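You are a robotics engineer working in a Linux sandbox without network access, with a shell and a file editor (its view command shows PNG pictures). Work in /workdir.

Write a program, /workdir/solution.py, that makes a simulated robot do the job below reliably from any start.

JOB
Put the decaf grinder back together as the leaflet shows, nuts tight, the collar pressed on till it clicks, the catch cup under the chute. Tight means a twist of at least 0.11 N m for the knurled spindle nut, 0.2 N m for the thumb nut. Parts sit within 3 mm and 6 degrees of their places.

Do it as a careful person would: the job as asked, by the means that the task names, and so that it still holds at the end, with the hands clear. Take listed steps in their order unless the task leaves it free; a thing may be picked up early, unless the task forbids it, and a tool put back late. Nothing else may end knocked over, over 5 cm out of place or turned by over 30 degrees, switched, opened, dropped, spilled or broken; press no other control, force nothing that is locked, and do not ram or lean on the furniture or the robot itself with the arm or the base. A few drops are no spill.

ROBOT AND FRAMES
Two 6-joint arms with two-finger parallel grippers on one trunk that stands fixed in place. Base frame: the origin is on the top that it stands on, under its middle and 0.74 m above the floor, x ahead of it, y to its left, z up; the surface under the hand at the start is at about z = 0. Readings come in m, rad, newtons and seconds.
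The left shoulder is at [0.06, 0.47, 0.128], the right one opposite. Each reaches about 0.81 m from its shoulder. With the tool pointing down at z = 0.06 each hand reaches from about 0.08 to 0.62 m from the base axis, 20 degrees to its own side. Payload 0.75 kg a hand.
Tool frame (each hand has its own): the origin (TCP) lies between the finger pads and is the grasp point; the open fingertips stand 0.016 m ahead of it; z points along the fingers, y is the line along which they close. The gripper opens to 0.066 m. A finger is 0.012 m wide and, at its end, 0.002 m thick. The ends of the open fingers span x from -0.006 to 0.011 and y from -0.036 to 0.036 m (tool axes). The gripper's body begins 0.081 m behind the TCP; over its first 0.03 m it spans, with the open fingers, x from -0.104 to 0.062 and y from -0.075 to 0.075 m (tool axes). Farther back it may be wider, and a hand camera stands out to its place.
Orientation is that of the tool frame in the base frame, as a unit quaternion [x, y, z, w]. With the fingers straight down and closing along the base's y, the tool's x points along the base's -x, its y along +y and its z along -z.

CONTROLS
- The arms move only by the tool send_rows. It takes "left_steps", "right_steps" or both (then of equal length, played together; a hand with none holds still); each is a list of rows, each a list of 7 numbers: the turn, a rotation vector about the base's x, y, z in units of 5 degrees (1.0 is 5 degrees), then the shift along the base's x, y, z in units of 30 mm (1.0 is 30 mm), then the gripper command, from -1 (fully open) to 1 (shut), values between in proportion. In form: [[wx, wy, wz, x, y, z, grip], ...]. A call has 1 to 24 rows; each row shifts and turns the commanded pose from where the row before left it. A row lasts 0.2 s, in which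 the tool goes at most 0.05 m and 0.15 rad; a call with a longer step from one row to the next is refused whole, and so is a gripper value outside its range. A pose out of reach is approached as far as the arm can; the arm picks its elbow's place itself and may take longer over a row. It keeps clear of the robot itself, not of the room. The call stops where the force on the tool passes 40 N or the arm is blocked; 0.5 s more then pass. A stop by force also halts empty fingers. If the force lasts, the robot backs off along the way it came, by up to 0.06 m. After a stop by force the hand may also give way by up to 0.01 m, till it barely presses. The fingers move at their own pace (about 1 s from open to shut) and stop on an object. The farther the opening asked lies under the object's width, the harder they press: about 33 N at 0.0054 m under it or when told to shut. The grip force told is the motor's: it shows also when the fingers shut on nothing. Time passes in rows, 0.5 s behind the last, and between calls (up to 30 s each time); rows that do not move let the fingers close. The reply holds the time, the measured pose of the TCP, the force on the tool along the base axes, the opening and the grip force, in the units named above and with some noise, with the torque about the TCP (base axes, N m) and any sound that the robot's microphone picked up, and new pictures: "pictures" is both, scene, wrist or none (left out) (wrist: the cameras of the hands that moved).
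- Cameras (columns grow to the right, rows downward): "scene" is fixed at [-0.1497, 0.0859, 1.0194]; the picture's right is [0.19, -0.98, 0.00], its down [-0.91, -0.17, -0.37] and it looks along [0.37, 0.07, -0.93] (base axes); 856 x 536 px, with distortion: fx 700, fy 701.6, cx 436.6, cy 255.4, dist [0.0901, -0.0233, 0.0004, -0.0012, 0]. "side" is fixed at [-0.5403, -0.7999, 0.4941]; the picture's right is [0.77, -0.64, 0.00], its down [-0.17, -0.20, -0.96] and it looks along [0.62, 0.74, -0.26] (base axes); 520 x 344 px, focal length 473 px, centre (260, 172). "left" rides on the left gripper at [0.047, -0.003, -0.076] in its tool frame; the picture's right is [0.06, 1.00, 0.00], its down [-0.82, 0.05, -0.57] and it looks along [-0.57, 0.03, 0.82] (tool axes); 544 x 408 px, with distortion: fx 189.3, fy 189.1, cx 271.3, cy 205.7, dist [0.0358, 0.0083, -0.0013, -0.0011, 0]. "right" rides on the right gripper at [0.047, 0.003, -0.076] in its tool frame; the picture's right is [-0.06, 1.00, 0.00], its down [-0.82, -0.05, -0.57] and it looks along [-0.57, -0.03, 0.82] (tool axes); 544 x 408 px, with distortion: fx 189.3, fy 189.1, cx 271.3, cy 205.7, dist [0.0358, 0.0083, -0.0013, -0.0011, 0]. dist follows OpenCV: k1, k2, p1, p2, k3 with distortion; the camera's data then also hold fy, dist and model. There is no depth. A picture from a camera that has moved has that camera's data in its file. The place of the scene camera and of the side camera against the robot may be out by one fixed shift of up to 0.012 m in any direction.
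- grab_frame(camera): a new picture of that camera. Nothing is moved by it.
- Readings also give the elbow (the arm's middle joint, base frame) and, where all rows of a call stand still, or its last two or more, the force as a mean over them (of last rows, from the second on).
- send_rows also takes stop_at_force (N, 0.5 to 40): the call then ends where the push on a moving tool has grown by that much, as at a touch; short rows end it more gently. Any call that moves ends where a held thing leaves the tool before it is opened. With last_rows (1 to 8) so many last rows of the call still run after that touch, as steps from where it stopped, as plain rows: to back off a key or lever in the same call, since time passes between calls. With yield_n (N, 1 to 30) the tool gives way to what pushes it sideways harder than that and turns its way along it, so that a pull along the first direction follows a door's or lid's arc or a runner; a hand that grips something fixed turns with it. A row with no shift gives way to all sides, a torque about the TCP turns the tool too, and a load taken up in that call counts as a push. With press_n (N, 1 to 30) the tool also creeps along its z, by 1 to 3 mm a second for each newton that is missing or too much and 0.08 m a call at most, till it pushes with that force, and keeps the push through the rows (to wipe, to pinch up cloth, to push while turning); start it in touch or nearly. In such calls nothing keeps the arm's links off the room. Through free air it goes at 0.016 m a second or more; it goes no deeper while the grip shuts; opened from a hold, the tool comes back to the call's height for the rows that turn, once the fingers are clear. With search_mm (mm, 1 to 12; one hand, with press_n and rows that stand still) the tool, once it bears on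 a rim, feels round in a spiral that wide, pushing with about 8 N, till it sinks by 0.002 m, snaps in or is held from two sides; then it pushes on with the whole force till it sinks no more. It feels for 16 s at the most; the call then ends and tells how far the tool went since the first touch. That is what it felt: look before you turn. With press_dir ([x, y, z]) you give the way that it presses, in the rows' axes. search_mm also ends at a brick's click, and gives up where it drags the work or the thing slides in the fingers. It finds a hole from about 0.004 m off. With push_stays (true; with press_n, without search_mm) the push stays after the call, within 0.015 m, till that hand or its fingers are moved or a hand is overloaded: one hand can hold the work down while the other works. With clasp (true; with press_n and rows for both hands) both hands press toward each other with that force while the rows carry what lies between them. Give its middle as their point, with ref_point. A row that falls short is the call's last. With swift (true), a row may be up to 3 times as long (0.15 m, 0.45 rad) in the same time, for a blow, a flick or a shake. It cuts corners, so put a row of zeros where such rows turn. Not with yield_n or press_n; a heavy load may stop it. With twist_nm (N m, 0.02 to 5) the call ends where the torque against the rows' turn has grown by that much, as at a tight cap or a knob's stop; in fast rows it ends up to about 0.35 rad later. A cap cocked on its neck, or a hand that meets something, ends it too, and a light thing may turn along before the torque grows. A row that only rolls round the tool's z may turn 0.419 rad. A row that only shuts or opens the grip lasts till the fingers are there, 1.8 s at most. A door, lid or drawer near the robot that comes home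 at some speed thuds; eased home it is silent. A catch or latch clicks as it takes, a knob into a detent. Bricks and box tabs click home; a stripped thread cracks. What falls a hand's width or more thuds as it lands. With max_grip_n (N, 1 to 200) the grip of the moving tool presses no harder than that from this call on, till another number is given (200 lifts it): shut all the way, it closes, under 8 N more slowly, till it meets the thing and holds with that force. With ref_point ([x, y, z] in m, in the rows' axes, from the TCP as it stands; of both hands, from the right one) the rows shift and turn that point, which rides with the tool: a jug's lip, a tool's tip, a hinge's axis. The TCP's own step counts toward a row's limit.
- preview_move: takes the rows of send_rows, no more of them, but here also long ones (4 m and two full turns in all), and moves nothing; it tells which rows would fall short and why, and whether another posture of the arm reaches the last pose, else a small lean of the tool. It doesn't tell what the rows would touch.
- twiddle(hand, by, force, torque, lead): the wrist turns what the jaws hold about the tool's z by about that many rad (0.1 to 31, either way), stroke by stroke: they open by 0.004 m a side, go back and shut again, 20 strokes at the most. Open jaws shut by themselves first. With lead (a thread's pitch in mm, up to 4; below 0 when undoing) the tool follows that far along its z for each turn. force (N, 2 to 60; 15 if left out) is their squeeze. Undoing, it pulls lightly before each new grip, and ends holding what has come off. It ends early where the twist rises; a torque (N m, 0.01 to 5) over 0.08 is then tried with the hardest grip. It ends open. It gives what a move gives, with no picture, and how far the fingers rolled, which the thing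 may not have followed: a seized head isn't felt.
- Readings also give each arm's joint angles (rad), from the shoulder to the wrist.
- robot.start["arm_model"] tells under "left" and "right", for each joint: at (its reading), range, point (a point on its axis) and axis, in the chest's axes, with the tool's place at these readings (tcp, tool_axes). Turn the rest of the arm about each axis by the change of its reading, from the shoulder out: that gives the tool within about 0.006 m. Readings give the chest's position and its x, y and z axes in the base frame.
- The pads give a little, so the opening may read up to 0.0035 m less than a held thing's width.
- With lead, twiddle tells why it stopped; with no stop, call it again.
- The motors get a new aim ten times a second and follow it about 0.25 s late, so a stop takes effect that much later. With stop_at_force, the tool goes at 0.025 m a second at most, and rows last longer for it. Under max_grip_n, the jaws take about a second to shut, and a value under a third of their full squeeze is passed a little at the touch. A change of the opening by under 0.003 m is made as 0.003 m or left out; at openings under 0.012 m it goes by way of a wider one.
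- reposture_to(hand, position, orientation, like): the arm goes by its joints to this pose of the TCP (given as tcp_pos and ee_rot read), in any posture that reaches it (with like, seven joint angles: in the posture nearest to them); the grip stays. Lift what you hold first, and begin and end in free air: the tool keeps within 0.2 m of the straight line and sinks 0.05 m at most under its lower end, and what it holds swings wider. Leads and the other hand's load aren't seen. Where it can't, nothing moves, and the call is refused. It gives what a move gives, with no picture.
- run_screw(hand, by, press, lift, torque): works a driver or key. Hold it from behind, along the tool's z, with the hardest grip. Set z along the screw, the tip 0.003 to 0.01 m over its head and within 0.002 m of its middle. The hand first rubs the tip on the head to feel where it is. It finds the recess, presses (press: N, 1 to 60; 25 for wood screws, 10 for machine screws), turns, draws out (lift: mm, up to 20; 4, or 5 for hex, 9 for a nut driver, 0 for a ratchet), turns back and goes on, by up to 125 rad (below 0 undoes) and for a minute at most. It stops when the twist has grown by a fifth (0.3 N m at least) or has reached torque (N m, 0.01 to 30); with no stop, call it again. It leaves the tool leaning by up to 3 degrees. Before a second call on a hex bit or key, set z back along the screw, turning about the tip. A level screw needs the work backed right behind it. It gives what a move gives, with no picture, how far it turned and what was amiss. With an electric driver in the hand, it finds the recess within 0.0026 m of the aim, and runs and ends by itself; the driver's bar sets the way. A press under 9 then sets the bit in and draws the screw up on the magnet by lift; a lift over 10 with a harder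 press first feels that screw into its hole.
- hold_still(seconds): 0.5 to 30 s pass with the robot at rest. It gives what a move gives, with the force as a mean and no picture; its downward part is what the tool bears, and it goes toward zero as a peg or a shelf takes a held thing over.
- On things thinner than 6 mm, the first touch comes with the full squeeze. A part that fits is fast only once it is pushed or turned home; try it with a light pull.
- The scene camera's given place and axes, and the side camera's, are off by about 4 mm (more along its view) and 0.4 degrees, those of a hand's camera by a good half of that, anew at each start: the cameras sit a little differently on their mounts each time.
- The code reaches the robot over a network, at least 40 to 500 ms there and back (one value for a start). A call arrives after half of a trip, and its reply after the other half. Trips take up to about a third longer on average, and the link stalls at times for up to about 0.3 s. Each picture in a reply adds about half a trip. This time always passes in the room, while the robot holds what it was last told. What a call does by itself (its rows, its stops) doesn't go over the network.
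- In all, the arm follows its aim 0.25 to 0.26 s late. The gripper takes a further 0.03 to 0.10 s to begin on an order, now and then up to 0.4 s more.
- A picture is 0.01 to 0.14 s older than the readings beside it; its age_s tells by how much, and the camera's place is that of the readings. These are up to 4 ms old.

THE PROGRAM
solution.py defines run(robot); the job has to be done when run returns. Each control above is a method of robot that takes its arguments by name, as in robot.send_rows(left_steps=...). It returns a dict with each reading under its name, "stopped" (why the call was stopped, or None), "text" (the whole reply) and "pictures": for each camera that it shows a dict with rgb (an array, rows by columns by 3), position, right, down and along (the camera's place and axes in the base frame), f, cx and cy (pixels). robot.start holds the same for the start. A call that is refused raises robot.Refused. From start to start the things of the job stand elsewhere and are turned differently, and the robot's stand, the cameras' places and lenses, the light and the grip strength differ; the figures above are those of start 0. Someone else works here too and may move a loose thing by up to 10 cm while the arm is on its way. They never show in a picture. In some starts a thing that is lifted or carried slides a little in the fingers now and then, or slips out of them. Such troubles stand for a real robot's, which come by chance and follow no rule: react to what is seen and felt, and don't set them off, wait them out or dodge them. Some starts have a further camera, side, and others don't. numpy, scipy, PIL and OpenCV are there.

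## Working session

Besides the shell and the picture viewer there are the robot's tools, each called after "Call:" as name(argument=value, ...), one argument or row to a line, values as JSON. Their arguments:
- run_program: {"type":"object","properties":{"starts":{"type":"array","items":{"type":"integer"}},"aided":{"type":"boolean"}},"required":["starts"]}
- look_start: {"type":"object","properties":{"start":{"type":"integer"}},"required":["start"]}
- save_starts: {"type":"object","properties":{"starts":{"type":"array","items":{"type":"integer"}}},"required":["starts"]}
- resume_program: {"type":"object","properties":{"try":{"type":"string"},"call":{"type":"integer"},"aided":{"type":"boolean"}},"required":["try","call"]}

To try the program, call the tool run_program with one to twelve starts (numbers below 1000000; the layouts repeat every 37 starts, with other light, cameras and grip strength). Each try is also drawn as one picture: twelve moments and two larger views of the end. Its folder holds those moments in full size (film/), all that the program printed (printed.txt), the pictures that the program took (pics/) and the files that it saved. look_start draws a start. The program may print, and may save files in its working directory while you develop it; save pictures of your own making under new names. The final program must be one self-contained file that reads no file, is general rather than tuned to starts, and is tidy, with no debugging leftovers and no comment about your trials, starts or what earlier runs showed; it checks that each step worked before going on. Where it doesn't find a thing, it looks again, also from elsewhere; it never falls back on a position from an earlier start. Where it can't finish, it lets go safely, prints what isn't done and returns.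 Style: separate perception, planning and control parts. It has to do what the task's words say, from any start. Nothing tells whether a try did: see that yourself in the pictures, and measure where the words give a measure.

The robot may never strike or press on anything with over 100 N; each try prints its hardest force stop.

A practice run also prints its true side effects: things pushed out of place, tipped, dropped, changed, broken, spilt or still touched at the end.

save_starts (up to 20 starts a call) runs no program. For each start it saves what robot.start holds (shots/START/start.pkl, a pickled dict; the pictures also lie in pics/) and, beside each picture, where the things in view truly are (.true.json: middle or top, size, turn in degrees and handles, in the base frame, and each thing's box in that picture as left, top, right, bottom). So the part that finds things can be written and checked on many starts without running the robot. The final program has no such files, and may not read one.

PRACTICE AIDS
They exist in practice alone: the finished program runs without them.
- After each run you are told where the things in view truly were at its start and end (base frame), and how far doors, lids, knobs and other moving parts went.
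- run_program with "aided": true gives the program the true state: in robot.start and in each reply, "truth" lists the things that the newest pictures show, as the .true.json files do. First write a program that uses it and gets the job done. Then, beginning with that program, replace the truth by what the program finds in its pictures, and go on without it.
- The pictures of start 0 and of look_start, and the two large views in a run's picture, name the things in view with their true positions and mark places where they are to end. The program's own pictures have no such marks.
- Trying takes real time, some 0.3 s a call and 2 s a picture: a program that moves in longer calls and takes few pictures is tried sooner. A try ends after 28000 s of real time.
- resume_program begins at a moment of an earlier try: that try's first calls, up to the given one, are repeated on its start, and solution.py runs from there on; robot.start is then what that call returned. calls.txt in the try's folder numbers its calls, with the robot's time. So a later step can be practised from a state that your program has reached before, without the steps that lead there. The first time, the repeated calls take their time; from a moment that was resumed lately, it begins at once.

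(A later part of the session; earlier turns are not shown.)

View /workdir/dev/v/a.png

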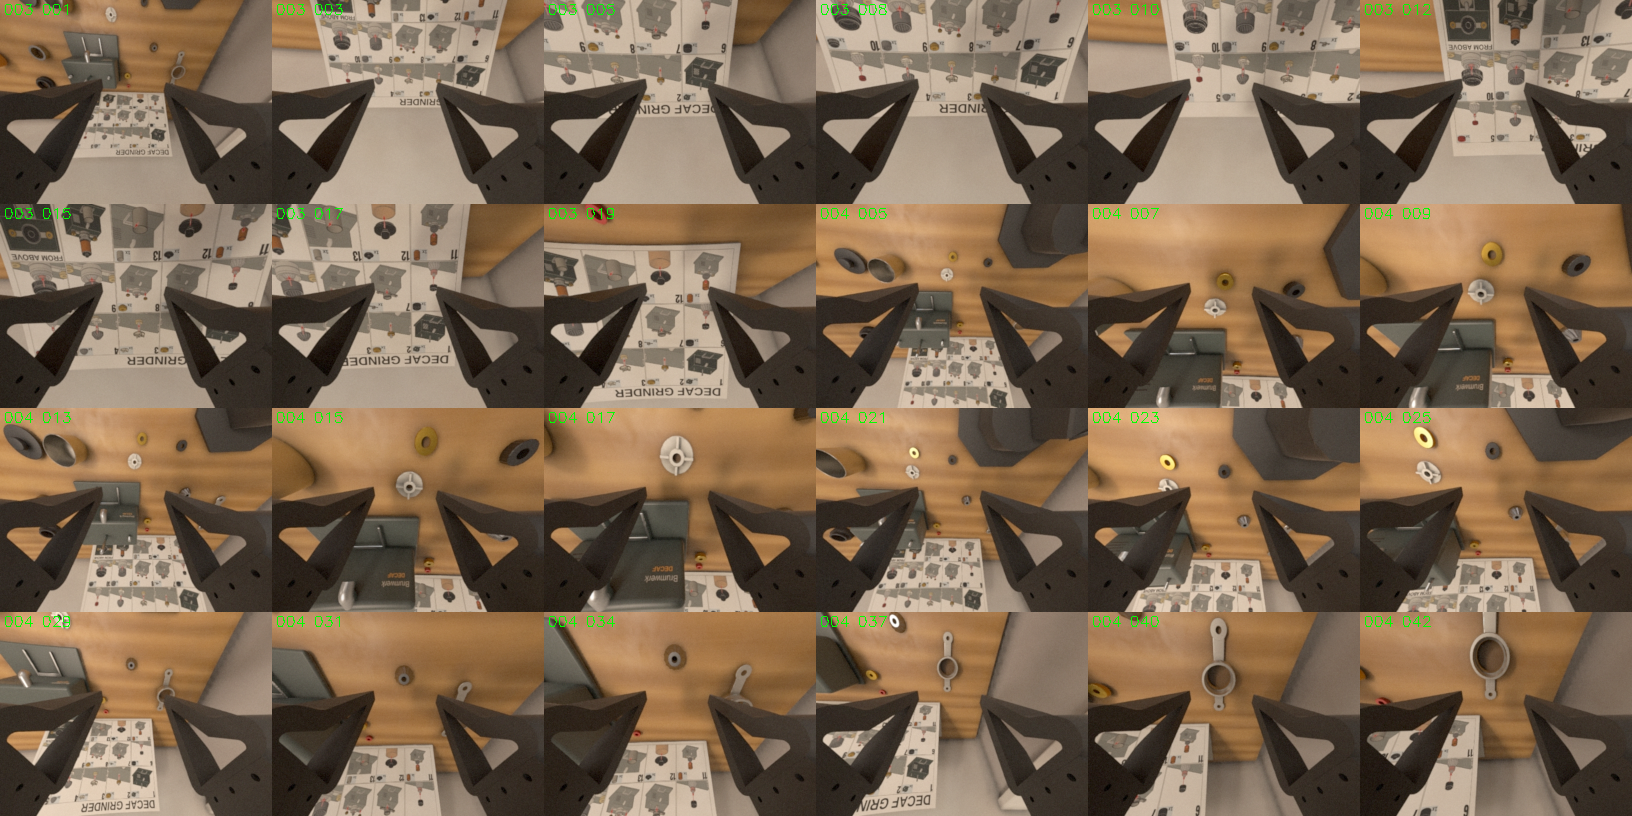

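```bash
cd /workdir && ls && wc -l src/*.py dev/*.py && cat dev/mk.sh && cat src/a_geometry.py src/b_robot.py
```

```text
dev
pics
runs
shots
solution.py
src
start0
   128 src/a_geometry.py
   107 src/b_robot.py
   227 src/c_grinder.py
   163 src/d_fit.py
   132 src/e_survey.py
    96 src/g_bench.py
   248 src/k_plan.py
   308 src/m_arm.py
   340 src/p_job.py
   118 dev/ba.py
    10 dev/e1.py
    34 dev/e2.py
    37 dev/e3.py
    23 dev/e4.py
    20 dev/e5.py
    46 dev/geo.py
   103 dev/h.py
    22 dev/k1.py
    10 dev/k2.py
    14 dev/k3.py
     8 dev/k4.py
    20 dev/k5.py
    16 dev/k6.py
     9 dev/k7.py
     4 dev/k8.py
    27 dev/kin.py
    29 dev/lib.py
    16 dev/mont.py
    36 dev/p1.py
     9 dev/p2.py
     2 dev/r.py
    43 dev/sba.py
     7 dev/show.py
    11 dev/t1.py
    34 dev/t10.py
    10 dev/t11.py
    21 dev/t12.py
    22 dev/t13.py
    32 dev/t14.py
    11 dev/t15.py
     9 dev/t16.py
    13 dev/t17.py
    52 dev/t18.py
    12 dev/t19.py
    14 dev/t2.py
    48 dev/t3.py
    38 dev/t4.py
    30 dev/t5.py
    15 dev/t6.py
     6 dev/t7.py
    54 dev/t8.py
    15 dev/t9.py
     8 dev/tr.py
     8 dev/tr2.py
    24 dev/x0.py
    19 dev/x1.py
    19 dev/x2.py
    14 dev/x3.py
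    75 dev/x4.py
    23 dev/x5.py
    15 dev/x6.py
    24 dev/x7.py
     9 dev/x8.py
    20 dev/x9.py
    25 dev/xlib.py
  3142 total
#!/bin/bash
# mk.sh [dev files...] : builds solution.py
cd /workdir; cat src/[a-y]_*.py > solution.py; for f in "$@"; do cat $f >> solution.py; done; python3 -m py_compile solution.py && rm -rf __pycache__
"""Put the decaf grinder back together as its leaflet shows.

The file has six parts: geometry, the models of robot and grinder, perception, planning, control, and the job.
Lengths are in metres and poses are 4 x 4 matrices. A twist is a turn (rotation vector) followed by a shift.
"""
from copy import copy
from dataclasses import dataclass
from itertools import product

import cv2
import numpy as np
from scipy.linalg import block_diag
from scipy.optimize import linear_sum_assignment
from scipy.spatial import ConvexHull
from scipy.spatial.transform import Rotation

MM = 0.001
DOWN = np.array([0.0, 0.0, -1.0])


class Stuck(Exception):
    """The job cannot go on."""


class Mishap(Exception):
    """A try at a step has failed, and the step has to begin again."""


# ======================================================================================================================
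# Geometry
# ======================================================================================================================

def pose(turn=(0, 0, 0), shift=(0, 0, 0)):
    matrix = np.eye(4)
    matrix[:3, :3] = cv2.Rodrigues(np.array(turn, float))[0]
    matrix[:3, 3] = shift
    return matrix


def upright(x=0.0, y=0.0, z=0.0, yaw=0.0):
    return pose((0, 0, yaw), (x, y, z))


def twisted(twist):
    return pose(twist[:3], twist[3:])


def inverse(matrix):
    result = np.eye(4)
    result[:3, :3] = matrix[:3, :3].T
    result[:3, 3] = -matrix[:3, :3].T @ matrix[:3, 3]
    return result


def carry(matrix, points):
    return np.asarray(points, float) @ matrix[:3, :3].T + matrix[:3, 3]


def turn_of(rotation):
    return Rotation.from_matrix(rotation[:3, :3]).as_rotvec()


def twist_between(first, second):
    """The twist, in the axes of the first pose, that leads to the second."""
    step = inverse(first) @ second
    return np.r_[turn_of(step), step[:3, 3]]


def adjoint(matrix):
    """Maps small twists in the axes of a pose to twists in the axes of its parent."""
    result = np.zeros((6, 6))
    result[:3, :3] = result[3:, 3:] = matrix[:3, :3]
    result[3:, :3] = np.cross(matrix[:3, 3], matrix[:3, :3].T).T
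    return result


def lifted(matrix, height):
    return upright(z=height) @ matrix


def heading(vector):
    return np.arctan2(vector[1], vector[0])


def wrapped(angle, period=2 * np.pi):
    return (angle + period / 2) % period - period / 2


def gap(first, second):
    """Distance between two places, seen from above."""
    return np.hypot(first[0] - second[0], first[1] - second[1])


def circle(radius, z=0.0, count=12, centre=(0.0, 0.0)):
    angles = np.arange(count) * 2 * np.pi / count
    return np.c_[centre[0] + radius * np.cos(angles), centre[1] + radius * np.sin(angles), np.full(count, z)]


def corners(low, high):
    return np.array(list(product(*zip(low, high))), float)


class Solid:
    """A convex body, given by its corners."""

    def __init__(self, points, margin=0.0):
        self.points = np.asarray(points, float)
        planes = np.unique(ConvexHull(self.points).equations.round(7), axis=0)
        self.normals, self.offsets = planes[:, :3], planes[:, 3] - margin

    def moved(self, place):
        solid = copy(self)
        solid.points, solid.normals = carry(place, self.points), self.normals @ place[:3, :3].T
        solid.offsets = self.offsets - solid.normals @ place[:3, 3]
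        return solid

    def hides(self, eye, points):
        """Which of the points the eye cannot see past this body."""
        start = self.normals @ eye + self.offsets
        slope = (points - eye) @ self.normals.T
        crossing = -start / np.where(np.abs(slope) < 1e-12, 1e-12, slope)
        enters = np.where(slope < 0, crossing, 0).max(axis=1)
        leaves = np.where(slope >= 0, crossing, 1).min(axis=1)
        return enters < np.minimum(leaves, 1) - 1e-3


def cylinder(radius, height, margin=0.0):
    return Solid(np.r_[circle(1.02 * radius), circle(1.02 * radius, height)], margin)


# ======================================================================================================================
# Model of the robot
# ======================================================================================================================

SIDES = ("left", "right")
MIRROR = {"left": -1.0, "right": 1.0}
SHOULDER = {"left": np.array([0.06, 0.47, 0.128]), "right": np.array([0.06, -0.47, 0.128])}
UPPER_ARM, FOREARM, HAND = np.array([0.05955, 0.0, 0.3]), 0.3, 0.1997
JOINTS_LOW = np.array([-2.9, -1.6, 0.42, -2.6, 0.25, -2.95])
JOINTS_HIGH = np.array([2.9, 1.16, 2.85, 2.6, 2.14, 2.95])
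FULL_OPENING = 0.066
FINGERTIP = 16.3 * MM
FINGER = np.array([[8.68, 0.15, 16.35], [-1.75, 0.13, 16.34], [19.82, 24.1, -38.91], [-25.17, 6.2, -53.72],
                   [-1.7, 2.0, 16.3], [8.7, 2.0, 16.3], [-27.0, 28.0, -54.0], [21.0, 42.0, -60.0],
                   [-28.0, 42.0, -78.0], [21.0, 42.0, -78.0], [-28.0, 8.0, -78.0], [10.0, 12.0, -78.0]]) * MM
FINGER_SOLID = Solid(FINGER, margin=1.2 * MM)


def camera_mount(side):
    """Where a hand's camera is meant to sit in the tool frame."""
    roll = np.radians(90 + 3.46 * MIRROR[side])
    return pose((0, 0, roll), (47.0 * MM, 2.82 * MM * MIRROR[side], -76.0 * MM)) @ pose((np.radians(-35.13), 0, 0))


def finger_poses(opening):
    """The frames of both fingers in the tool frame; the second is mirrored."""
    return [np.diag([1.0, sign, 1.0, 1.0]) @ upright(y=opening / 2) for sign in (1, -1)]


def links(side, joints):
    """The frame of each joint of an arm, and last the tool's."""
    mirror = MIRROR[side]
    steps = [((0, 0, mirror * joints[0]), SHOULDER[side]), ((0, joints[1], 0), (0, 0, 0)),
             ((0, joints[2], 0), UPPER_ARM), ((0, 0, mirror * joints[3]), (0, 0, FOREARM)),
             ((0, joints[4], 0), (0, 0, 0)), ((0, 0, mirror * joints[5]), (0, 0, 0)), ((0, 0, 0), (0, 0, HAND))]
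    frames = [np.eye(4)]
    for turn, shift in steps:
        frames.append(frames[-1] @ pose(turn, shift))
    return frames[1:]


def forward(side, joints):
    return links(side, joints)[-1]


def joint_twists(side, joints):
    """The tool's pose, and the twist in its own axes that each joint gives it."""
    *frames, tool = links(side, joints)
    axes = np.array([frame[:3, 1] if k in (1, 2, 4) else MIRROR[side] * frame[:3, 2] for k, frame in enumerate(frames)])
    shifts = np.cross(axes, [tool[:3, 3] - frame[:3, 3] for frame in frames])
    return tool, np.vstack([(axes @ tool[:3, :3]).T, (shifts @ tool[:3, :3]).T])


def backward(side, tool):
    """The joint angles, elbow up, that give a tool pose; the arm is stretched where it is too short."""
    wrist = tool[:3, 3] - HAND * tool[:3, 2] - SHOULDER[side]
    upper, kink = np.linalg.norm(UPPER_ARM), np.arctan2(UPPER_ARM[0], UPPER_ARM[2])
    bend = np.arccos(np.clip((wrist @ wrist - upper ** 2 - FOREARM ** 2) / (2 * upper * FOREARM), -1, 1))
    lean = np.arctan2(np.hypot(*wrist[:2]), wrist[2]) - np.arctan2(FOREARM * np.sin(bend), upper + FOREARM * np.cos(bend))
    hand = (pose((0, 0, heading(wrist))) @ pose((0, lean + bend, 0)))[:3, :3].T @ tool[:3, :3]
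    mirror = MIRROR[side]
    return np.array([mirror * heading(wrist), lean - kink, bend + kink, mirror * np.arctan2(hand[1, 2], hand[0, 2]),
                     np.arccos(np.clip(hand[2, 2], -1, 1)), mirror * np.arctan2(hand[2, 1], -hand[2, 0])])


def joint_room(joints):
    """How far the nearest joint is from the end of its useful range."""
    return min((joints - JOINTS_LOW).min(), (JOINTS_HIGH - joints).min())


def pointing_down(place, yaw=0.0, tilt=0.0):
    """A tool pose. The camera looks along the heading yaw; tilt swings the fingers forward that way."""
    return pose((0, 0, yaw), place) @ pose((0, np.pi - tilt, 0))


def box_points(low, high, spacing=0.018):
    """Points on the faces of a box."""
    points = np.array(list(product(*[np.linspace(a, b, 2 + int((b - a) / spacing)) for a, b in zip(low, high)])))
    return points[((points == low) | (points == high)).any(axis=1)]


def finger_points():
    heights = np.array([11, 3, -6, -17, -30, -45, -60, -76])
    back, front, outside = (np.interp(-heights, (-16.3, 39, 60), sizes)
                            for sizes in ((-1.8, -22, -28), (8.7, 20, 21), (2, 24, 42)))
    return np.array([[a + share * (b - a), y, z] for a, b, outer, z in zip(back, front, outside, heights)
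                     for share in (0, 0.5, 1) for y in (0, outer)]) * MM


HAND_BOXES = np.array([[[-38, -75, -150], [38, 75, -80]], [[30, -22, -110], [63, 22, -66]],
                       [[-105, -26, -150], [-38, 26, -92]]]) * MM
HAND_POINTS, FINGER_POINTS = np.concatenate([box_points(*box) for box in HAND_BOXES]), finger_points()
PLINTHS = [solid.moved(upright(*SHOULDER[side][:2])) for side in SIDES
           for solid in (cylinder(0.108, 0.02), cylinder(0.062, 0.17))]
TRUNK = cylinder(0.055, 1.0)


def arm_balls(side, joints, tool, opening):
    """Centres and radii of balls that cover an arm, with the room that each of its parts needs."""
    frames = links(side, joints)
    shoulder, elbow, wrist = (frames[k][:3, 3] for k in (1, 2, 4))
    bones = np.r_[np.linspace(shoulder, elbow, 6)[4:], np.linspace(elbow, wrist, 9), np.linspace(wrist, tool[:3, 3], 9)[1:3]]
    fingers = np.concatenate([carry(tool @ frame, FINGER_POINTS) for frame in finger_poses(opening)])
    return (np.r_[bones, carry(tool, HAND_POINTS), fingers],
            np.repeat([0.05, 0.007, 0.0025], [len(bones), len(HAND_POINTS), len(fingers)]))
```

```bash
cd /workdir && cat src/c_grinder.py src/d_fit.py
```

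```text
# ======================================================================================================================
# Model of the grinder
# ======================================================================================================================

def rim(radius, z, centre=(0.0, 0.0)):
    """Points and tangents of a level circle; a negative radius gives the edge of a hole."""
    points = circle(abs(radius), z, int(np.clip(abs(radius) / (0.35 * MM), 16, 56)), centre)
    tangents = np.cross([0, 0, 1], points - [*centre, z]) / radius
    return points, tangents


def line(start, end, count):
    start, end = np.array(start, float), np.array(end, float)
    points = start + ((np.arange(count) + 0.5) / count)[:, None] * (end - start)
    return points, np.tile((end - start) / np.linalg.norm(end - start), (count, 1))


def strip(start, end, width, count):
    """Both long edges of a level strip."""
    start, end = np.array(start, float), np.array(end, float)
    across = np.cross(end - start, [0, 0, 1]) * width / 2 / np.linalg.norm(end - start)
    return joined([line(start + across, end + across, count), line(end - across, start - across, count)])


def joined(edges):
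    return tuple(np.concatenate(column) for column in zip(*edges))


def chosen(edges, keep):
    return edges[0][keep], edges[1][keep]


def box_outline(low, high, rounding, eye, axes):
    """Those edges of a rounded box, along the given axes, that stand against the background for this eye."""
    low, high = np.array(low) + rounding, np.array(high) - rounding
    edges = [(np.zeros((0, 3)), np.zeros((0, 3)))]
    for axis, first, second in product(axes, (-1, 1), (-1, 1)):
        across, signs = [(axis + 1) % 3, (axis + 2) % 3], np.array([first, second])
        start = low.copy()
        start[across] = np.where(signs > 0, high[across], low[across])
        toward = (eye - start)[across] * signs
        options = wrapped(heading(toward) + np.array([-1, 1]) * np.arccos(min(1, rounding / np.hypot(*toward))))
        angle = options[np.abs(options - np.pi / 4).argmin()]
        if 0.1 < angle < np.pi / 2 - 0.1:
            outward = np.zeros(3)
            outward[across] = signs * [np.cos(angle), np.sin(angle)]
            ends = [start + rounding * outward, start + rounding * outward + np.eye(3)[axis] * (high - low)[axis]]
            order = 1 if np.cross(ends[1] - ends[0], eye - start) @ outward > 0 else -1
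            edges.append(line(*ends[::order], max(4, int((high - low)[axis] / (8 * MM)))))
    return joined(edges)


class Motor:
    """The motor in its own frame: the origin lies under the middle of the plate, and the chute points along -y."""
    plate = np.array([[-94.8, -90.6, 0.0], [94.8, 90.6, 13.4]]) * MM
    body = np.array([[-87.4, -18.5, 0.0], [87.4, 85.6, 100.0]]) * MM
    plate_rounding, body_rounding = 6.6 * MM, 8.9 * MM
    spindle = np.array([0.0, 31.0, 154.1]) * MM
    stud = np.array([66.0, 31.0, 119.3]) * MM
    spindle_tip, stud_tip = 3.2 * MM, 3.1 * MM
    rail_end = np.array([29.4, -73.0, 19.0]) * MM
    rail_width = 3.65 * MM
    cup_stop = -24.0 * MM
    chute = np.array([[-10.0, -60.0, 72.0], [10.0, -18.0, 100.0]]) * MM
    blocks = [Solid(corners(*body), 2 * MM), Solid(corners(*chute), 2 * MM)]

    def __init__(self):
        self.bare_posts = [self.spindle, self.stud, self.stud * [-1, 1, 1]]
        self.solids = [Solid(corners(*box)) for box in (self.plate, self.body, self.chute)]
        self.solids += [cylinder(4 * MM, post[2] + MM).moved(upright(*post[:2])) for post in self.bare_posts]
        self.solids.append(Solid(corners(self.rail_end * [-1.07, 1, 0], self.rail_end * [1.07, 0, 1])))

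    def edges(self, eye):
        rails = [strip(end, [end[0], self.cup_stop - 3 * MM, end[2]], self.rail_width, 8)
                 for end in (self.rail_end, self.rail_end * [-1, 1, 1])]
        low = joined([box_outline(*self.plate, self.plate_rounding, eye, (0, 1)), *rails])
        edges = [chosen(low, ~np.any([block.hides(eye, low[0]) for block in self.blocks], axis=0))]
        body = box_outline(*self.body, self.body_rounding, eye, (0, 1, 2))
        behind = body[0] + (body[0] - eye) * ((body[0][:, 2] - self.plate[1, 2]) / (eye[2] - body[0][:, 2]))[:, None]
        edges.append(chosen(body, (np.abs(behind[:, :2]) > self.plate[1, :2] + 4 * MM).any(axis=1)))
        for post in self.bare_posts:
            tip = rim(self.stud_tip if post[0] else self.spindle_tip, post[2], post[:2])
            edges.append(chosen(tip, (tip[0] - post) @ (eye - post) < 0.06 * self.stud_tip * np.linalg.norm(eye - post)))
        return joined(edges)


class Leaflet:
    """The leaflet stands like a tent. The origin lies under the middle of its face's foot, and y points behind it."""
    width, height, lean, depth = 0.42, 0.265, 0.152, 0.193
    solid = Solid([[x, *corner] for x, corner in product((-width / 2, width / 2), ((0, 0), (lean, height), (depth, 0)))])


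class Fingers:
    """The edges of both fingers that the hand's own camera sees against the room."""

    def __init__(self, opening):
        tip, heel, front, back = FINGER[:4]
        one = joined([line(tip + 0.03 * (front - tip), tip + 0.7 * (front - tip), 16),
                      line(heel + 0.15 * (tip - heel), heel + 0.85 * (tip - heel), 6),
                      line(heel + 0.8 * (back - heel), heel + 0.03 * (back - heel), 16)])
        self.outline = joined([(carry(frame, one[0]), one[1] @ frame[:3, :3] * frame[1, 1])
                               for frame in finger_poses(opening)])

    def edges(self, _eye):
        return self.outline


class Kind:
    """A kind of loose part, standing upright on its own origin. Lengths are given in millimetres.

    rims: the radius and height of each edge that shows from above, the top's outer edge first.
    grip: its width where it is held, and the height of the fingertips then.
    """
    period = None

    def __init__(self, name, radius, height, rims, grip):
        self.name, self.radius, self.height = name, radius * MM, height * MM
        self.rims = np.array(rims) * MM
        self.width, self.tip = np.array(grip) * MM
        self.outline = joined([rim(*each) for each in self.rims] + self.details())
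        self.crown = cylinder(self.rims[0, 0], self.rims[0, 1], margin=0.5 * MM)
        self.solids = [cylinder(self.radius, self.height)]

    def details(self):
        return []

    def edges(self, eye):
        points = self.outline[0]
        return chosen(self.outline, (points[:, 2] > self.rims[0, 1] - MM) | ~self.crown.hides(eye, points))


class Housing(Kind):
    period = np.pi
    ear = np.array([66.0, 12.0, 8.0]) * MM

    def __init__(self, *sizes):
        super().__init__(*sizes)
        reach, radius, height = self.ear
        self.solids.append(Solid(corners((-reach - radius, -radius, 0), (reach + radius, radius, height))))

    def details(self):
        reach, radius, height = self.ear
        edges = []
        for x in (-reach, reach):
            eye = rim(radius, height, (x, 0))
            edges += [rim(-4.25 * MM, height, (x, 0)), chosen(eye, np.abs(eye[0][:, 0]) > reach - 0.7 * radius)]
        return edges


class Sweeper(Kind):
    period = np.pi / 2

    def details(self):
        return [strip(end * [0.6, 0.6, 1], end, 2.5 * MM, 5) for end in circle(16.5 * MM, self.height, 4)]


BEARING = Kind("brass bearing", 10.5, 8, [(10.35, 8), (-4.23, 8)], (21, 1.2))
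SWEEPER = Sweeper("sweeper", 17.4, 9, [(7.57, 9), (-4.19, 9), (17.35, 2.6)], (34.6, 1.0))
CONE = Kind("cone burr", 17.3, 20, [(8.94, 20), (-4.27, 20)], (34.6, 0.8))
BUSH = Kind("red bush", 8.8, 9, [(8.56, 9), (-4.22, 9)], (17.4, 1.2))
SPINDLE_NUT = Kind("knurled spindle nut", 10.6, 12, [(10.6, 12), (-4.0, 12)], (20.6, 2.0))
HOUSING = Housing("burr housing", 28.6, 34, [(28.47, 34), (-24.88, 34)], (57, 16))
THUMB_NUT = Kind("thumb nut", 12.7, 14, [(12.63, 14), (-3.9, 14)], (25, 2.5))
RING = Kind("ring burr", 24.2, 28, [(23.9, 28), (-18.2, 28)], (48, 20.5))
COLLAR = Kind("grind collar", 32.7, 30, [(26.0, 30), (-20.1, 30), (32.7, 18.4)], (52, 21))
HOPPER = Kind("bean hopper", 29, 75, [(29.0, 75), (-26.15, 75)], (58, 52))
LID = Kind("knobbed lid", 29.2, 28, [(9.7, 27), (29.25, 8.7)], (20, 15))
CUP = Kind("catch cup", 26, 58, [(25.15, 57)], (51, 33))
KINDS = (BEARING, SWEEPER, CONE, BUSH, SPINDLE_NUT, HOUSING, THUMB_NUT, RING, COLLAR, HOPPER, LID, CUP)


class Step:
    """A step of the leaflet: where a part goes in the motor's frame. Lengths are given in millimetres.

    entry and seat: the heights of the part's foot where it first meets what it goes on, and where it is home.
    """

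    def __init__(self, kind, place, entry, seat):
        self.kind, self.place, self.entry, self.seat = kind, np.array(place) * MM, entry * MM, seat * MM

    def at(self, height):
        return upright(*self.place, height)

    def path(self):
        """The part's poses, from where it hovers in free air to where the fingers let go."""
        return [self.at(self.entry + HOVER), self.at(self.entry), self.at(self.seat)]


class OverSpindle(Step):
    """A part that has to pass over the spindle before it meets its seat."""

    def path(self):
        return [self.at(max(self.entry, SPINDLE_TOP + 4 * MM) + HOVER), self.at(self.entry), self.at(self.seat)]


class Screwing(Step):
    """A nut. Its thread begins at the height start, and it has to end with the given twist."""
    PITCH, LIFT = 1.25 * MM, 1.5 * MM

    def __init__(self, kind, place, entry, start, seat, twist):
        super().__init__(kind, place, entry, seat)
        self.start, self.twist = start * MM, twist


class Clicking(OverSpindle):
    """A part that is pressed home."""


class Sliding(Step):
    """A part that slides in along the motor's y."""
    RUN = 0.05

    def path(self):
        outside = upright(y=-self.RUN) @ self.at(self.seat + MM)
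        return [lifted(outside, HOVER), outside, self.at(self.seat + MM)]


HOVER = 0.025
SPINDLE, SPINDLE_TOP = (0, 31), 155 * MM
STEPS = (Step(BEARING, SPINDLE, 155, 100), Step(SWEEPER, SPINDLE, 155, 108), Step(CONE, SPINDLE, 155, 117),
         Step(BUSH, SPINDLE, 155, 137), Screwing(SPINDLE_NUT, SPINDLE, 155, 154.4, 146.8, 0.11),
         OverSpindle(HOUSING, SPINDLE, 120, 100),
         Screwing(THUMB_NUT, (-66, 31), 120, 115.5, 108, 0.2), Screwing(THUMB_NUT, (66, 31), 120, 115.5, 108, 0.2),
         OverSpindle(RING, SPINDLE, 134, 114), Clicking(COLLAR, SPINDLE, 140, 126),
         OverSpindle(HOPPER, SPINDLE, 156, 144), Step(LID, SPINDLE, 220, 213), Sliding(CUP, (0, -48), 13.4, 13.4))


# ======================================================================================================================
# Perception: pictures, and models fitted to their edges
# ======================================================================================================================

def sample(image, pixels):
    flat = pixels.reshape(len(pixels), -1, 2).astype(np.float32)
    values = cv2.remap(image, flat, None, cv2.INTER_LINEAR, borderMode=cv2.BORDER_REPLICATE)
    return values.reshape(pixels.shape[:-1] + image.shape[2:])


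def given_pose(picture):
    axes = np.array([picture["right"], picture["down"], picture["along"]], float).T
    return pose(turn_of(axes), picture["position"])


class View:
    """One picture. Points are given in the camera's frame: right, down and along."""

    def __init__(self, picture, rig, posture):
        self.rig, self.posture = rig, posture
        self.image = cv2.GaussianBlur(np.asarray(picture["rgb"], np.float32), (0, 0), 0.6)
        self.focal = np.array([picture["f"], picture.get("fy", picture["f"])])
        self.centre = np.array([picture["cx"], picture["cy"]])
        self.distortion = picture.get("dist", (0.0,) * 5)
        self.size = np.array(self.image.shape[1::-1])
        self.screens = []
        self._grain = {}

    @property
    def camera(self):
        return self.rig.camera(self.posture)[0]

    def project(self, points):
        depth = np.maximum(points[..., 2], 1e-3)
        x, y = np.clip(points[..., 0] / depth, -3, 3), np.clip(points[..., 1] / depth, -3, 3)
        k1, k2, p1, p2, k3 = self.distortion
        square = x * x + y * y
        radial = 1 + square * (k1 + square * (k2 + square * k3))
        return self.centre + self.focal * np.stack([x * radial + 2 * p1 * x * y + p2 * (square + 2 * x * x),
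                                                    y * radial + p1 * (square + 2 * y * y) + 2 * p2 * x * y], axis=-1)

    def frames(self, pixels, border=4):
        return ((pixels > border) & (pixels < self.size - 1 - border)).all(axis=-1)

    def shows(self, points):
        """Which points lie in the picture and behind none of its screens (solids, with their poses)."""
        shown = self.frames(self.project(points)) & (points[:, 2] > 0.02)
        for solid, place in self.screens:
            local = inverse(place)
            shown &= ~solid.hides(local[:3, 3], carry(local, points))
        return shown

    def grain(self, blur):
        """The direction of the edges round each pixel, as a vector at the doubled angle."""
        if not self._grain:
            right, down = (cv2.Sobel(self.image, cv2.CV_32F, k, 1 - k, scale=1 / 8) for k in (1, 0))
            xx, yy, xy = (right * right).sum(2), (down * down).sum(2), (right * down).sum(2)
            strength = np.sqrt(xx + yy) + 1e-3
            self._grain[0] = np.dstack([xx - yy, 2 * xy]) / (strength * (strength + 14))[..., None]
        if blur not in self._grain:
            self._grain[blur] = cv2.GaussianBlur(self._grain[0], (0, 0), blur)
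        return self._grain[blur]

    def nearest_edges(self, pixels, normals, reach):
        """The offset along each normal to the strongest edge near by, and a weight for it."""
        steps = np.arange(-reach - 1, reach + 1.01, 0.25)
        lines = pixels[:, None] + steps[None, :, None] * normals[:, None]
        along = normals[:, None, ::-1] * [-0.7, 0.7]
        profile = sum(sample(self.image, lines + k * along) for k in (-1, 0, 1)) / 3
        contrast, steps = np.linalg.norm(profile[:, 6:] - profile[:, :-6], axis=2), steps[3:-3]
        peaks = np.zeros_like(contrast)
        peaks[:, 1:-1] = (contrast[:, 1:-1] >= contrast[:, 2:]) & (contrast[:, 1:-1] > contrast[:, :-2])
        best = (contrast * peaks * np.exp(-0.5 * (steps / reach) ** 2)).argmax(axis=1).clip(1, len(steps) - 2)
        rows = np.arange(len(best))
        before, top, after = (contrast[rows, best + k] for k in (-1, 0, 1))
        offsets = steps[best] + 0.25 * np.clip(0.5 * (before - after) / np.minimum(before - 2 * top + after, -1e-6), -1, 1)
        return offsets, np.clip((top - 4) / 14, 0, 1) * peaks[rows, best]


class Outline:
    """The visible edge points of a shape at a pose in a view, and how a twist of the shape moves their pixels."""

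    def __init__(self, view, shape, place):
        points, tangents = shape.edges(inverse(place)[:3, 3])
        shown = view.shows(carry(place, points))
        self.share = shown.mean()
        self.points, tangents = points[shown], tangents[shown]
        self.pixels = view.project(carry(place, self.points))
        slopes = np.stack([view.project(carry(place, self.points + 1e-5 * axis)) - self.pixels for axis in np.eye(3)], 2) / 1e-5
        along = np.einsum("nij,nj->ni", slopes, tangents)
        self.normals = along[:, ::-1] * [-1, 1] / np.linalg.norm(along, axis=1, keepdims=True)
        self.motion = np.concatenate([np.cross(self.points[:, None], slopes), slopes], axis=2)
        self.outward_motion = np.einsum("ni,nij->nj", self.normals, self.motion)

    def support(self, view, twists, blur):
        """How well the picture's edges run along the outline after each of the twists."""
        pixels = self.pixels + (twists @ self.motion.reshape(-1, 6).T).reshape(len(twists), -1, 2)
        doubled = np.c_[self.normals[:, 0] ** 2 - self.normals[:, 1] ** 2, 2 * self.normals.prod(axis=1)]
        return sample(view.grain(blur), pixels).reshape(len(twists), -1) @ doubled.ravel() / len(doubled)


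@dataclass
class Fit:
    """A shape's pose in the camera's frame, with what the edges alone tell about twists from there."""
    place: np.ndarray
    quality: float = 0.0
    share: float = 0.0
    information: np.ndarray = None
    pull: np.ndarray = None

    def measurement(self, jitter):
        """The twist that the edges tell, and its information once the covariance jitter is allowed for."""
        kept = np.linalg.inv(np.eye(6) + self.information @ jitter)
        information = kept @ self.information
        return np.linalg.solve(information + np.eye(6), kept @ self.pull), information


def rough_fit(view, shape, guess, root):
    """Searches, on ever finer grids, those directions of doubt that move the outline by more than a pixel."""
    place, span = guess, None
    while True:
        outline = Outline(view, shape, place)
        if len(outline.points) < 12:
            return place
        if span is None:
            _, sizes, ways = np.linalg.svd(outline.outward_motion @ root / np.sqrt(len(outline.points)), full_matrices=False)
            span, ways = 3.2 * sizes, ways @ root.T / np.maximum(sizes, 1e-6)[:, None]
        step = 0.7
        while np.prod(2 * np.floor(span / step) + 1) > 6000:
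            step *= 1.1
        grid = np.array(list(product(*[np.arange(-count, count + 1) * step for count in np.floor(span / step)])))
        place = place @ twisted(grid[outline.support(view, grid @ ways, round(0.8 * step, 1)).argmax()] @ ways)
        if step < 0.9:
            return place
        span = np.minimum(span, 1.8 * step)


def fit_shape(view, shape, guess, doubt):
    """Fits a shape's edges, from a guess of its pose and the covariance of a twist from that guess."""
    place = rough_fit(view, shape, guess, np.linalg.cholesky(doubt))
    prior = np.zeros((7, 7))
    prior[:6, :6], prior[6, 6] = np.linalg.inv(doubt), 0.15 ** -2
    swell = 0.0
    for reach in (3.0, 2.0, 1.5, 1.5):
        outline = Outline(view, shape, place)
        if len(outline.points) < 12:
            return Fit(guess)
        offsets, trust = view.nearest_edges(outline.pixels, outline.normals, reach)
        slopes = np.c_[outline.outward_motion, np.ones(len(offsets))]
        so_far, step = np.r_[twist_between(guess, place), 0.0], np.r_[np.zeros(6), swell]
        for _ in range(4):
            misses = offsets - slopes @ step
            weights = trust / (1 + (4 * misses / reach) ** 2) / (0.2 * reach) ** 2
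            normal = slopes.T @ (slopes * weights[:, None])
            step = np.linalg.solve(normal + prior, slopes.T @ (weights * offsets) - prior @ so_far)
        place, swell = place @ twisted(step[:6]), step[6]
    misses = offsets - slopes @ step
    pull = slopes.T @ (weights * misses) - prior[6] * swell
    shared = normal[:6, 6] / (normal[6, 6] + prior[6, 6])
    return Fit(place, np.mean(trust * (np.abs(misses) < 0.7)), outline.share,
               normal[:6, :6] - np.outer(shared, normal[6, :6]), pull[:6] - shared * pull[6])
```

```bash
cd /workdir && cat src/e_survey.py src/g_bench.py
```

```text
# ======================================================================================================================
# Perception: where the hands, cameras and things truly are
# ======================================================================================================================

class Unknowns:
    """Some numbers that the survey estimates, with a first guess and its standard deviations."""

    def __init__(self, guess, spread):
        self.guess, self.spread = np.array(guess, float), np.array(spread, float)
        self.value = self.guess.copy()


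class ArmRig(Unknowns):
    """How an arm differs from its readings: joint offsets, a twist of its foot, and a twist of its camera."""

    def __init__(self, side):
        super().__init__(np.zeros(18), [0.015, 0.012, 0.015, 0.04, 0.04, 0.04, 0.006, 0.006, 0.001, 0.005, 0.005, 0.005,
                                        0.004, 0.004, 0.004, 0.0025, 0.0025, 0.0025])
        self.side = side

    def _foot(self):
        return pose(shift=SHOULDER[self.side]) @ twisted(self.value[6:12]) @ pose(shift=-SHOULDER[self.side])

    def mount(self):
        return camera_mount(self.side) @ twisted(self.value[12:])

    def tool(self, joints):
        """The true tool pose at these readings."""
        return self._foot() @ forward(self.side, joints + self.value[:6])

    def joints(self, tool):
        """The readings at which the tool truly has this pose."""
        return backward(self.side, inverse(self._foot()) @ tool) - self.value[:6]

    def camera(self, joints):
        """The true camera pose, and the twist in its own axes that each unknown gives it."""
        tool, twists = joint_twists(self.side, joints + self.value[:6])
        mount = self.mount()
        from_foot = adjoint(inverse(tool @ mount) @ pose(shift=SHOULDER[self.side]))
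        return self._foot() @ tool @ mount, np.c_[adjoint(inverse(mount)) @ twists, from_foot, np.eye(6)]


class FixedRig(Unknowns):
    """How a fixed camera differs from its given pose."""

    def __init__(self):
        super().__init__(np.zeros(6), [0.008] * 3 + [0.008] * 3)

    def camera(self, given):
        return given @ twisted(self.value), np.eye(6)


class Spot(Unknowns):
    """Where a thing stands on the table: x, y and yaw."""

    def __init__(self, x, y, yaw=0.0, spread=0.012, yaw_spread=0.06):
        super().__init__([x, y, yaw], [spread, spread, yaw_spread])

    def pose(self):
        return upright(*self.value[:2], yaw=self.value[2])

    def slopes(self):
        slopes = np.zeros((6, 3))
        slopes[3:5, :2], slopes[2, 2] = self.pose()[:2, :2].T, 1.0
        return slopes


class Survey:
    """Robust least squares over everything that the cameras have measured."""
    JITTER = np.diag(np.square([0.0012] * 3 + [0.0002, 0.0002, 0.0004]))

    def __init__(self):
        self.sightings = []
        self.columns, self.covariance = {}, np.zeros((0, 0))

    def _enrol(self, unknowns):
        if unknowns not in self.columns:
            start = len(self.covariance)
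            self.columns[unknowns] = slice(start, start + len(unknowns.value))
            self.covariance = np.pad(self.covariance, (0, len(unknowns.value)))
            self.covariance[start:, start:] = np.diag(unknowns.spread ** 2)

    def _expect(self, rig, posture, spot):
        """The pose of a spot (or, for None, of the tool) in a camera's frame, and its slopes to all unknowns."""
        slopes = np.zeros((6, len(self.covariance)))
        if spot is None:
            place, camera_slopes = inverse(rig.mount()), np.eye(6, 18, 12)
        else:
            camera, camera_slopes = rig.camera(posture)
            place = inverse(camera) @ spot.pose()
            slopes[:, self.columns[spot]] = spot.slopes()
        slopes[:, self.columns[rig]] = -adjoint(inverse(place)) @ camera_slopes
        return place, slopes

    def _jitter(self, place):
        into_shape = adjoint(inverse(place))
        return into_shape @ self.JITTER @ into_shape.T

    def measure(self, view, shape, spot):
        """Fits a shape where the survey expects it."""
        for unknowns in (view.rig, spot):
            if unknowns is not None:
                self._enrol(unknowns)
        place, slopes = self._expect(view.rig, view.posture, spot)
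        return fit_shape(view, shape, place, slopes @ self.covariance @ slopes.T + self._jitter(place))

    def add(self, view, spot, fit):
        seen, information = fit.measurement(self._jitter(fit.place))
        self.sightings.append((view.rig, view.posture, spot, fit.place, information, seen))
        self.solve()

    def solve(self):
        used = {unknowns for sighting in self.sightings for unknowns in (sighting[0], sighting[2])}
        self.columns, self.covariance = {}, np.zeros((0, 0))
        for unknowns in [item for sighting in self.sightings for item in (sighting[0], sighting[2]) if item in used - {None}]:
            self._enrol(unknowns)
        prior = 1 / np.diag(self.covariance)
        for turn in range(4):
            normal = np.diag(prior)
            pull = prior * np.concatenate([unknowns.guess - unknowns.value for unknowns in self.columns])
            for age, (rig, posture, spot, measured, information, seen) in enumerate(self.sightings[::-1]):
                place, slopes = self._expect(rig, posture, spot)
                miss = seen - twist_between(measured, place)
                weight = 1.0 if age == turn == 0 else 1 / (1 + miss @ information @ miss / 25)
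                normal += weight * slopes.T @ information @ slopes
                pull += weight * slopes.T @ information @ miss
            self.covariance = np.linalg.inv(normal)
            step = self.covariance @ pull
            for unknowns, columns in self.columns.items():
                unknowns.value += step[columns]


# ======================================================================================================================
# Perception: what stands on the bench
# ======================================================================================================================

GOOD_FIT, FAIR_FIT = 0.48, 0.35


@dataclass(eq=False)
class Thing:
    """A loose part on the table, and whether a hand's camera has measured it from near by."""
    kind: Kind
    spot: Spot
    measured: bool = False


class Bench:
    """What is known of the motor, the leaflet and the loose parts."""

    def __init__(self):
        self.survey = Survey()
        self.shape = Motor()
        self.motor = self.leaflet = None
        self.things, self.clutter, self.fitted = [], [], []

    def solids(self, without=None):
        placed = [(thing.kind.solids, thing.spot.pose()) for thing in self.things if thing is not without]
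        if self.motor is not None:
            placed.append((self.shape.solids, self.motor.pose()))
            placed += [(step.kind.solids, self.motor.pose() @ step.at(step.seat)) for step in self.fitted]
        if self.leaflet is not None:
            placed.append(([Leaflet.solid], self.leaflet))
        return [solid.moved(place) for solids, place in placed for solid in solids] + self.clutter

    def sight_fingers(self, view, opening):
        """Tells the survey how a hand's camera sits over its fingers."""
        screens, view.screens = view.screens, []
        fit = self.survey.measure(view, Fingers(opening), None)
        view.screens = screens
        if fit.quality > GOOD_FIT:
            self.survey.add(view, None, fit)

    def sight_motor(self, view):
        """Measures the motor. Returns its pose as this view has it, or None."""
        fit = self.survey.measure(view, self.shape, self.motor)
        if fit.quality < GOOD_FIT:
            return None
        self.survey.add(view, self.motor, fit)
        return view.camera @ self.survey.measure(view, self.shape, self.motor).place

    def motor_touched(self):
        self.motor = Spot(*self.motor.value, spread=0.002, yaw_spread=0.015)

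    def sight_thing(self, view, thing):
        """Measures a loose part from near by. Tells whether it is there."""
        kind, (x, y, yaw) = thing.kind, thing.spot.value
        spots = [thing.spot]
        if not thing.measured:
            turns = np.arange(0, kind.period, 0.26) if kind is SWEEPER else [0.0]
            spots = [Spot(x, y, yaw + turn, spread=0.006, yaw_spread=0.08) for turn in turns]
        fit, spot = max(((self.survey.measure(view, kind, spot), spot) for spot in spots), key=lambda pair: pair[0].quality)
        if fit.quality < GOOD_FIT:
            return False
        self.survey.add(view, spot, fit)
        thing.spot, thing.measured = spot, True
        return True

    def sight_load(self, view, kind, held):
        """The pose of a part in the fingers, which was held there; None if the picture does not show it so."""
        mount = view.rig.mount()
        from_pinch = adjoint(inverse(held) @ pose(shift=carry(held, [0, 0, (kind.tip + kind.height) / 2])))
        firm, slid = (from_pinch @ np.diag(np.square(spread)) @ from_pinch.T for spread in (
            [0.004, 0.01, 0.04, 0.0004, 0.0003, 0.0005], [0.005, 0.08, 0.06, 0.002, 0.0004, 0.004]))
        guess = inverse(mount) @ held
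        fit = fit_shape(view, kind, guess, slid)
        if fit.quality < FAIR_FIT:
            return None, False
        ray = fit.place[:3, :3].T @ fit.place[:3, 3]
        jitter = np.diag(np.square([0.01, 0.01, 0.002, 0.00015, 0.00015, 0.00015]))
        jitter[3:, 3:] += 0.015 ** 2 * np.outer(ray, ray)
        seen, information = fit.measurement(jitter)
        miss = seen + twist_between(guess, fit.place)
        surprise = miss @ np.linalg.solve(np.eye(6) + information @ firm, information @ miss)
        doubt = firm if surprise < 20 else slid
        self.last = fit.quality, surprise, twist_between(guess, fit.place)
        return held @ twisted(np.linalg.solve(np.linalg.inv(doubt) + information, information @ miss)), doubt is slid

    def sight_fitted(self, view, step, motor):
        """How far a part is from its seat, as a shift in the motor's axes; None if the picture does not show it there."""
        guess = inverse(view.camera) @ motor @ step.at(step.seat)
        fits = [fit_shape(view, step.kind, guess @ upright(yaw=turn), np.diag(np.square([0.02, 0.02, 0.05, 0.001, 0.001, 0.002])))
                for turn in (np.arange(0, SWEEPER.period, 0.26) if step.kind is SWEEPER else [0.0])]
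        fit = max(fits, key=lambda fit: fit.quality)
        self.last = fit.quality
        return twist_between(guess, fit.place)[3:] if fit.quality > FAIR_FIT else None
```

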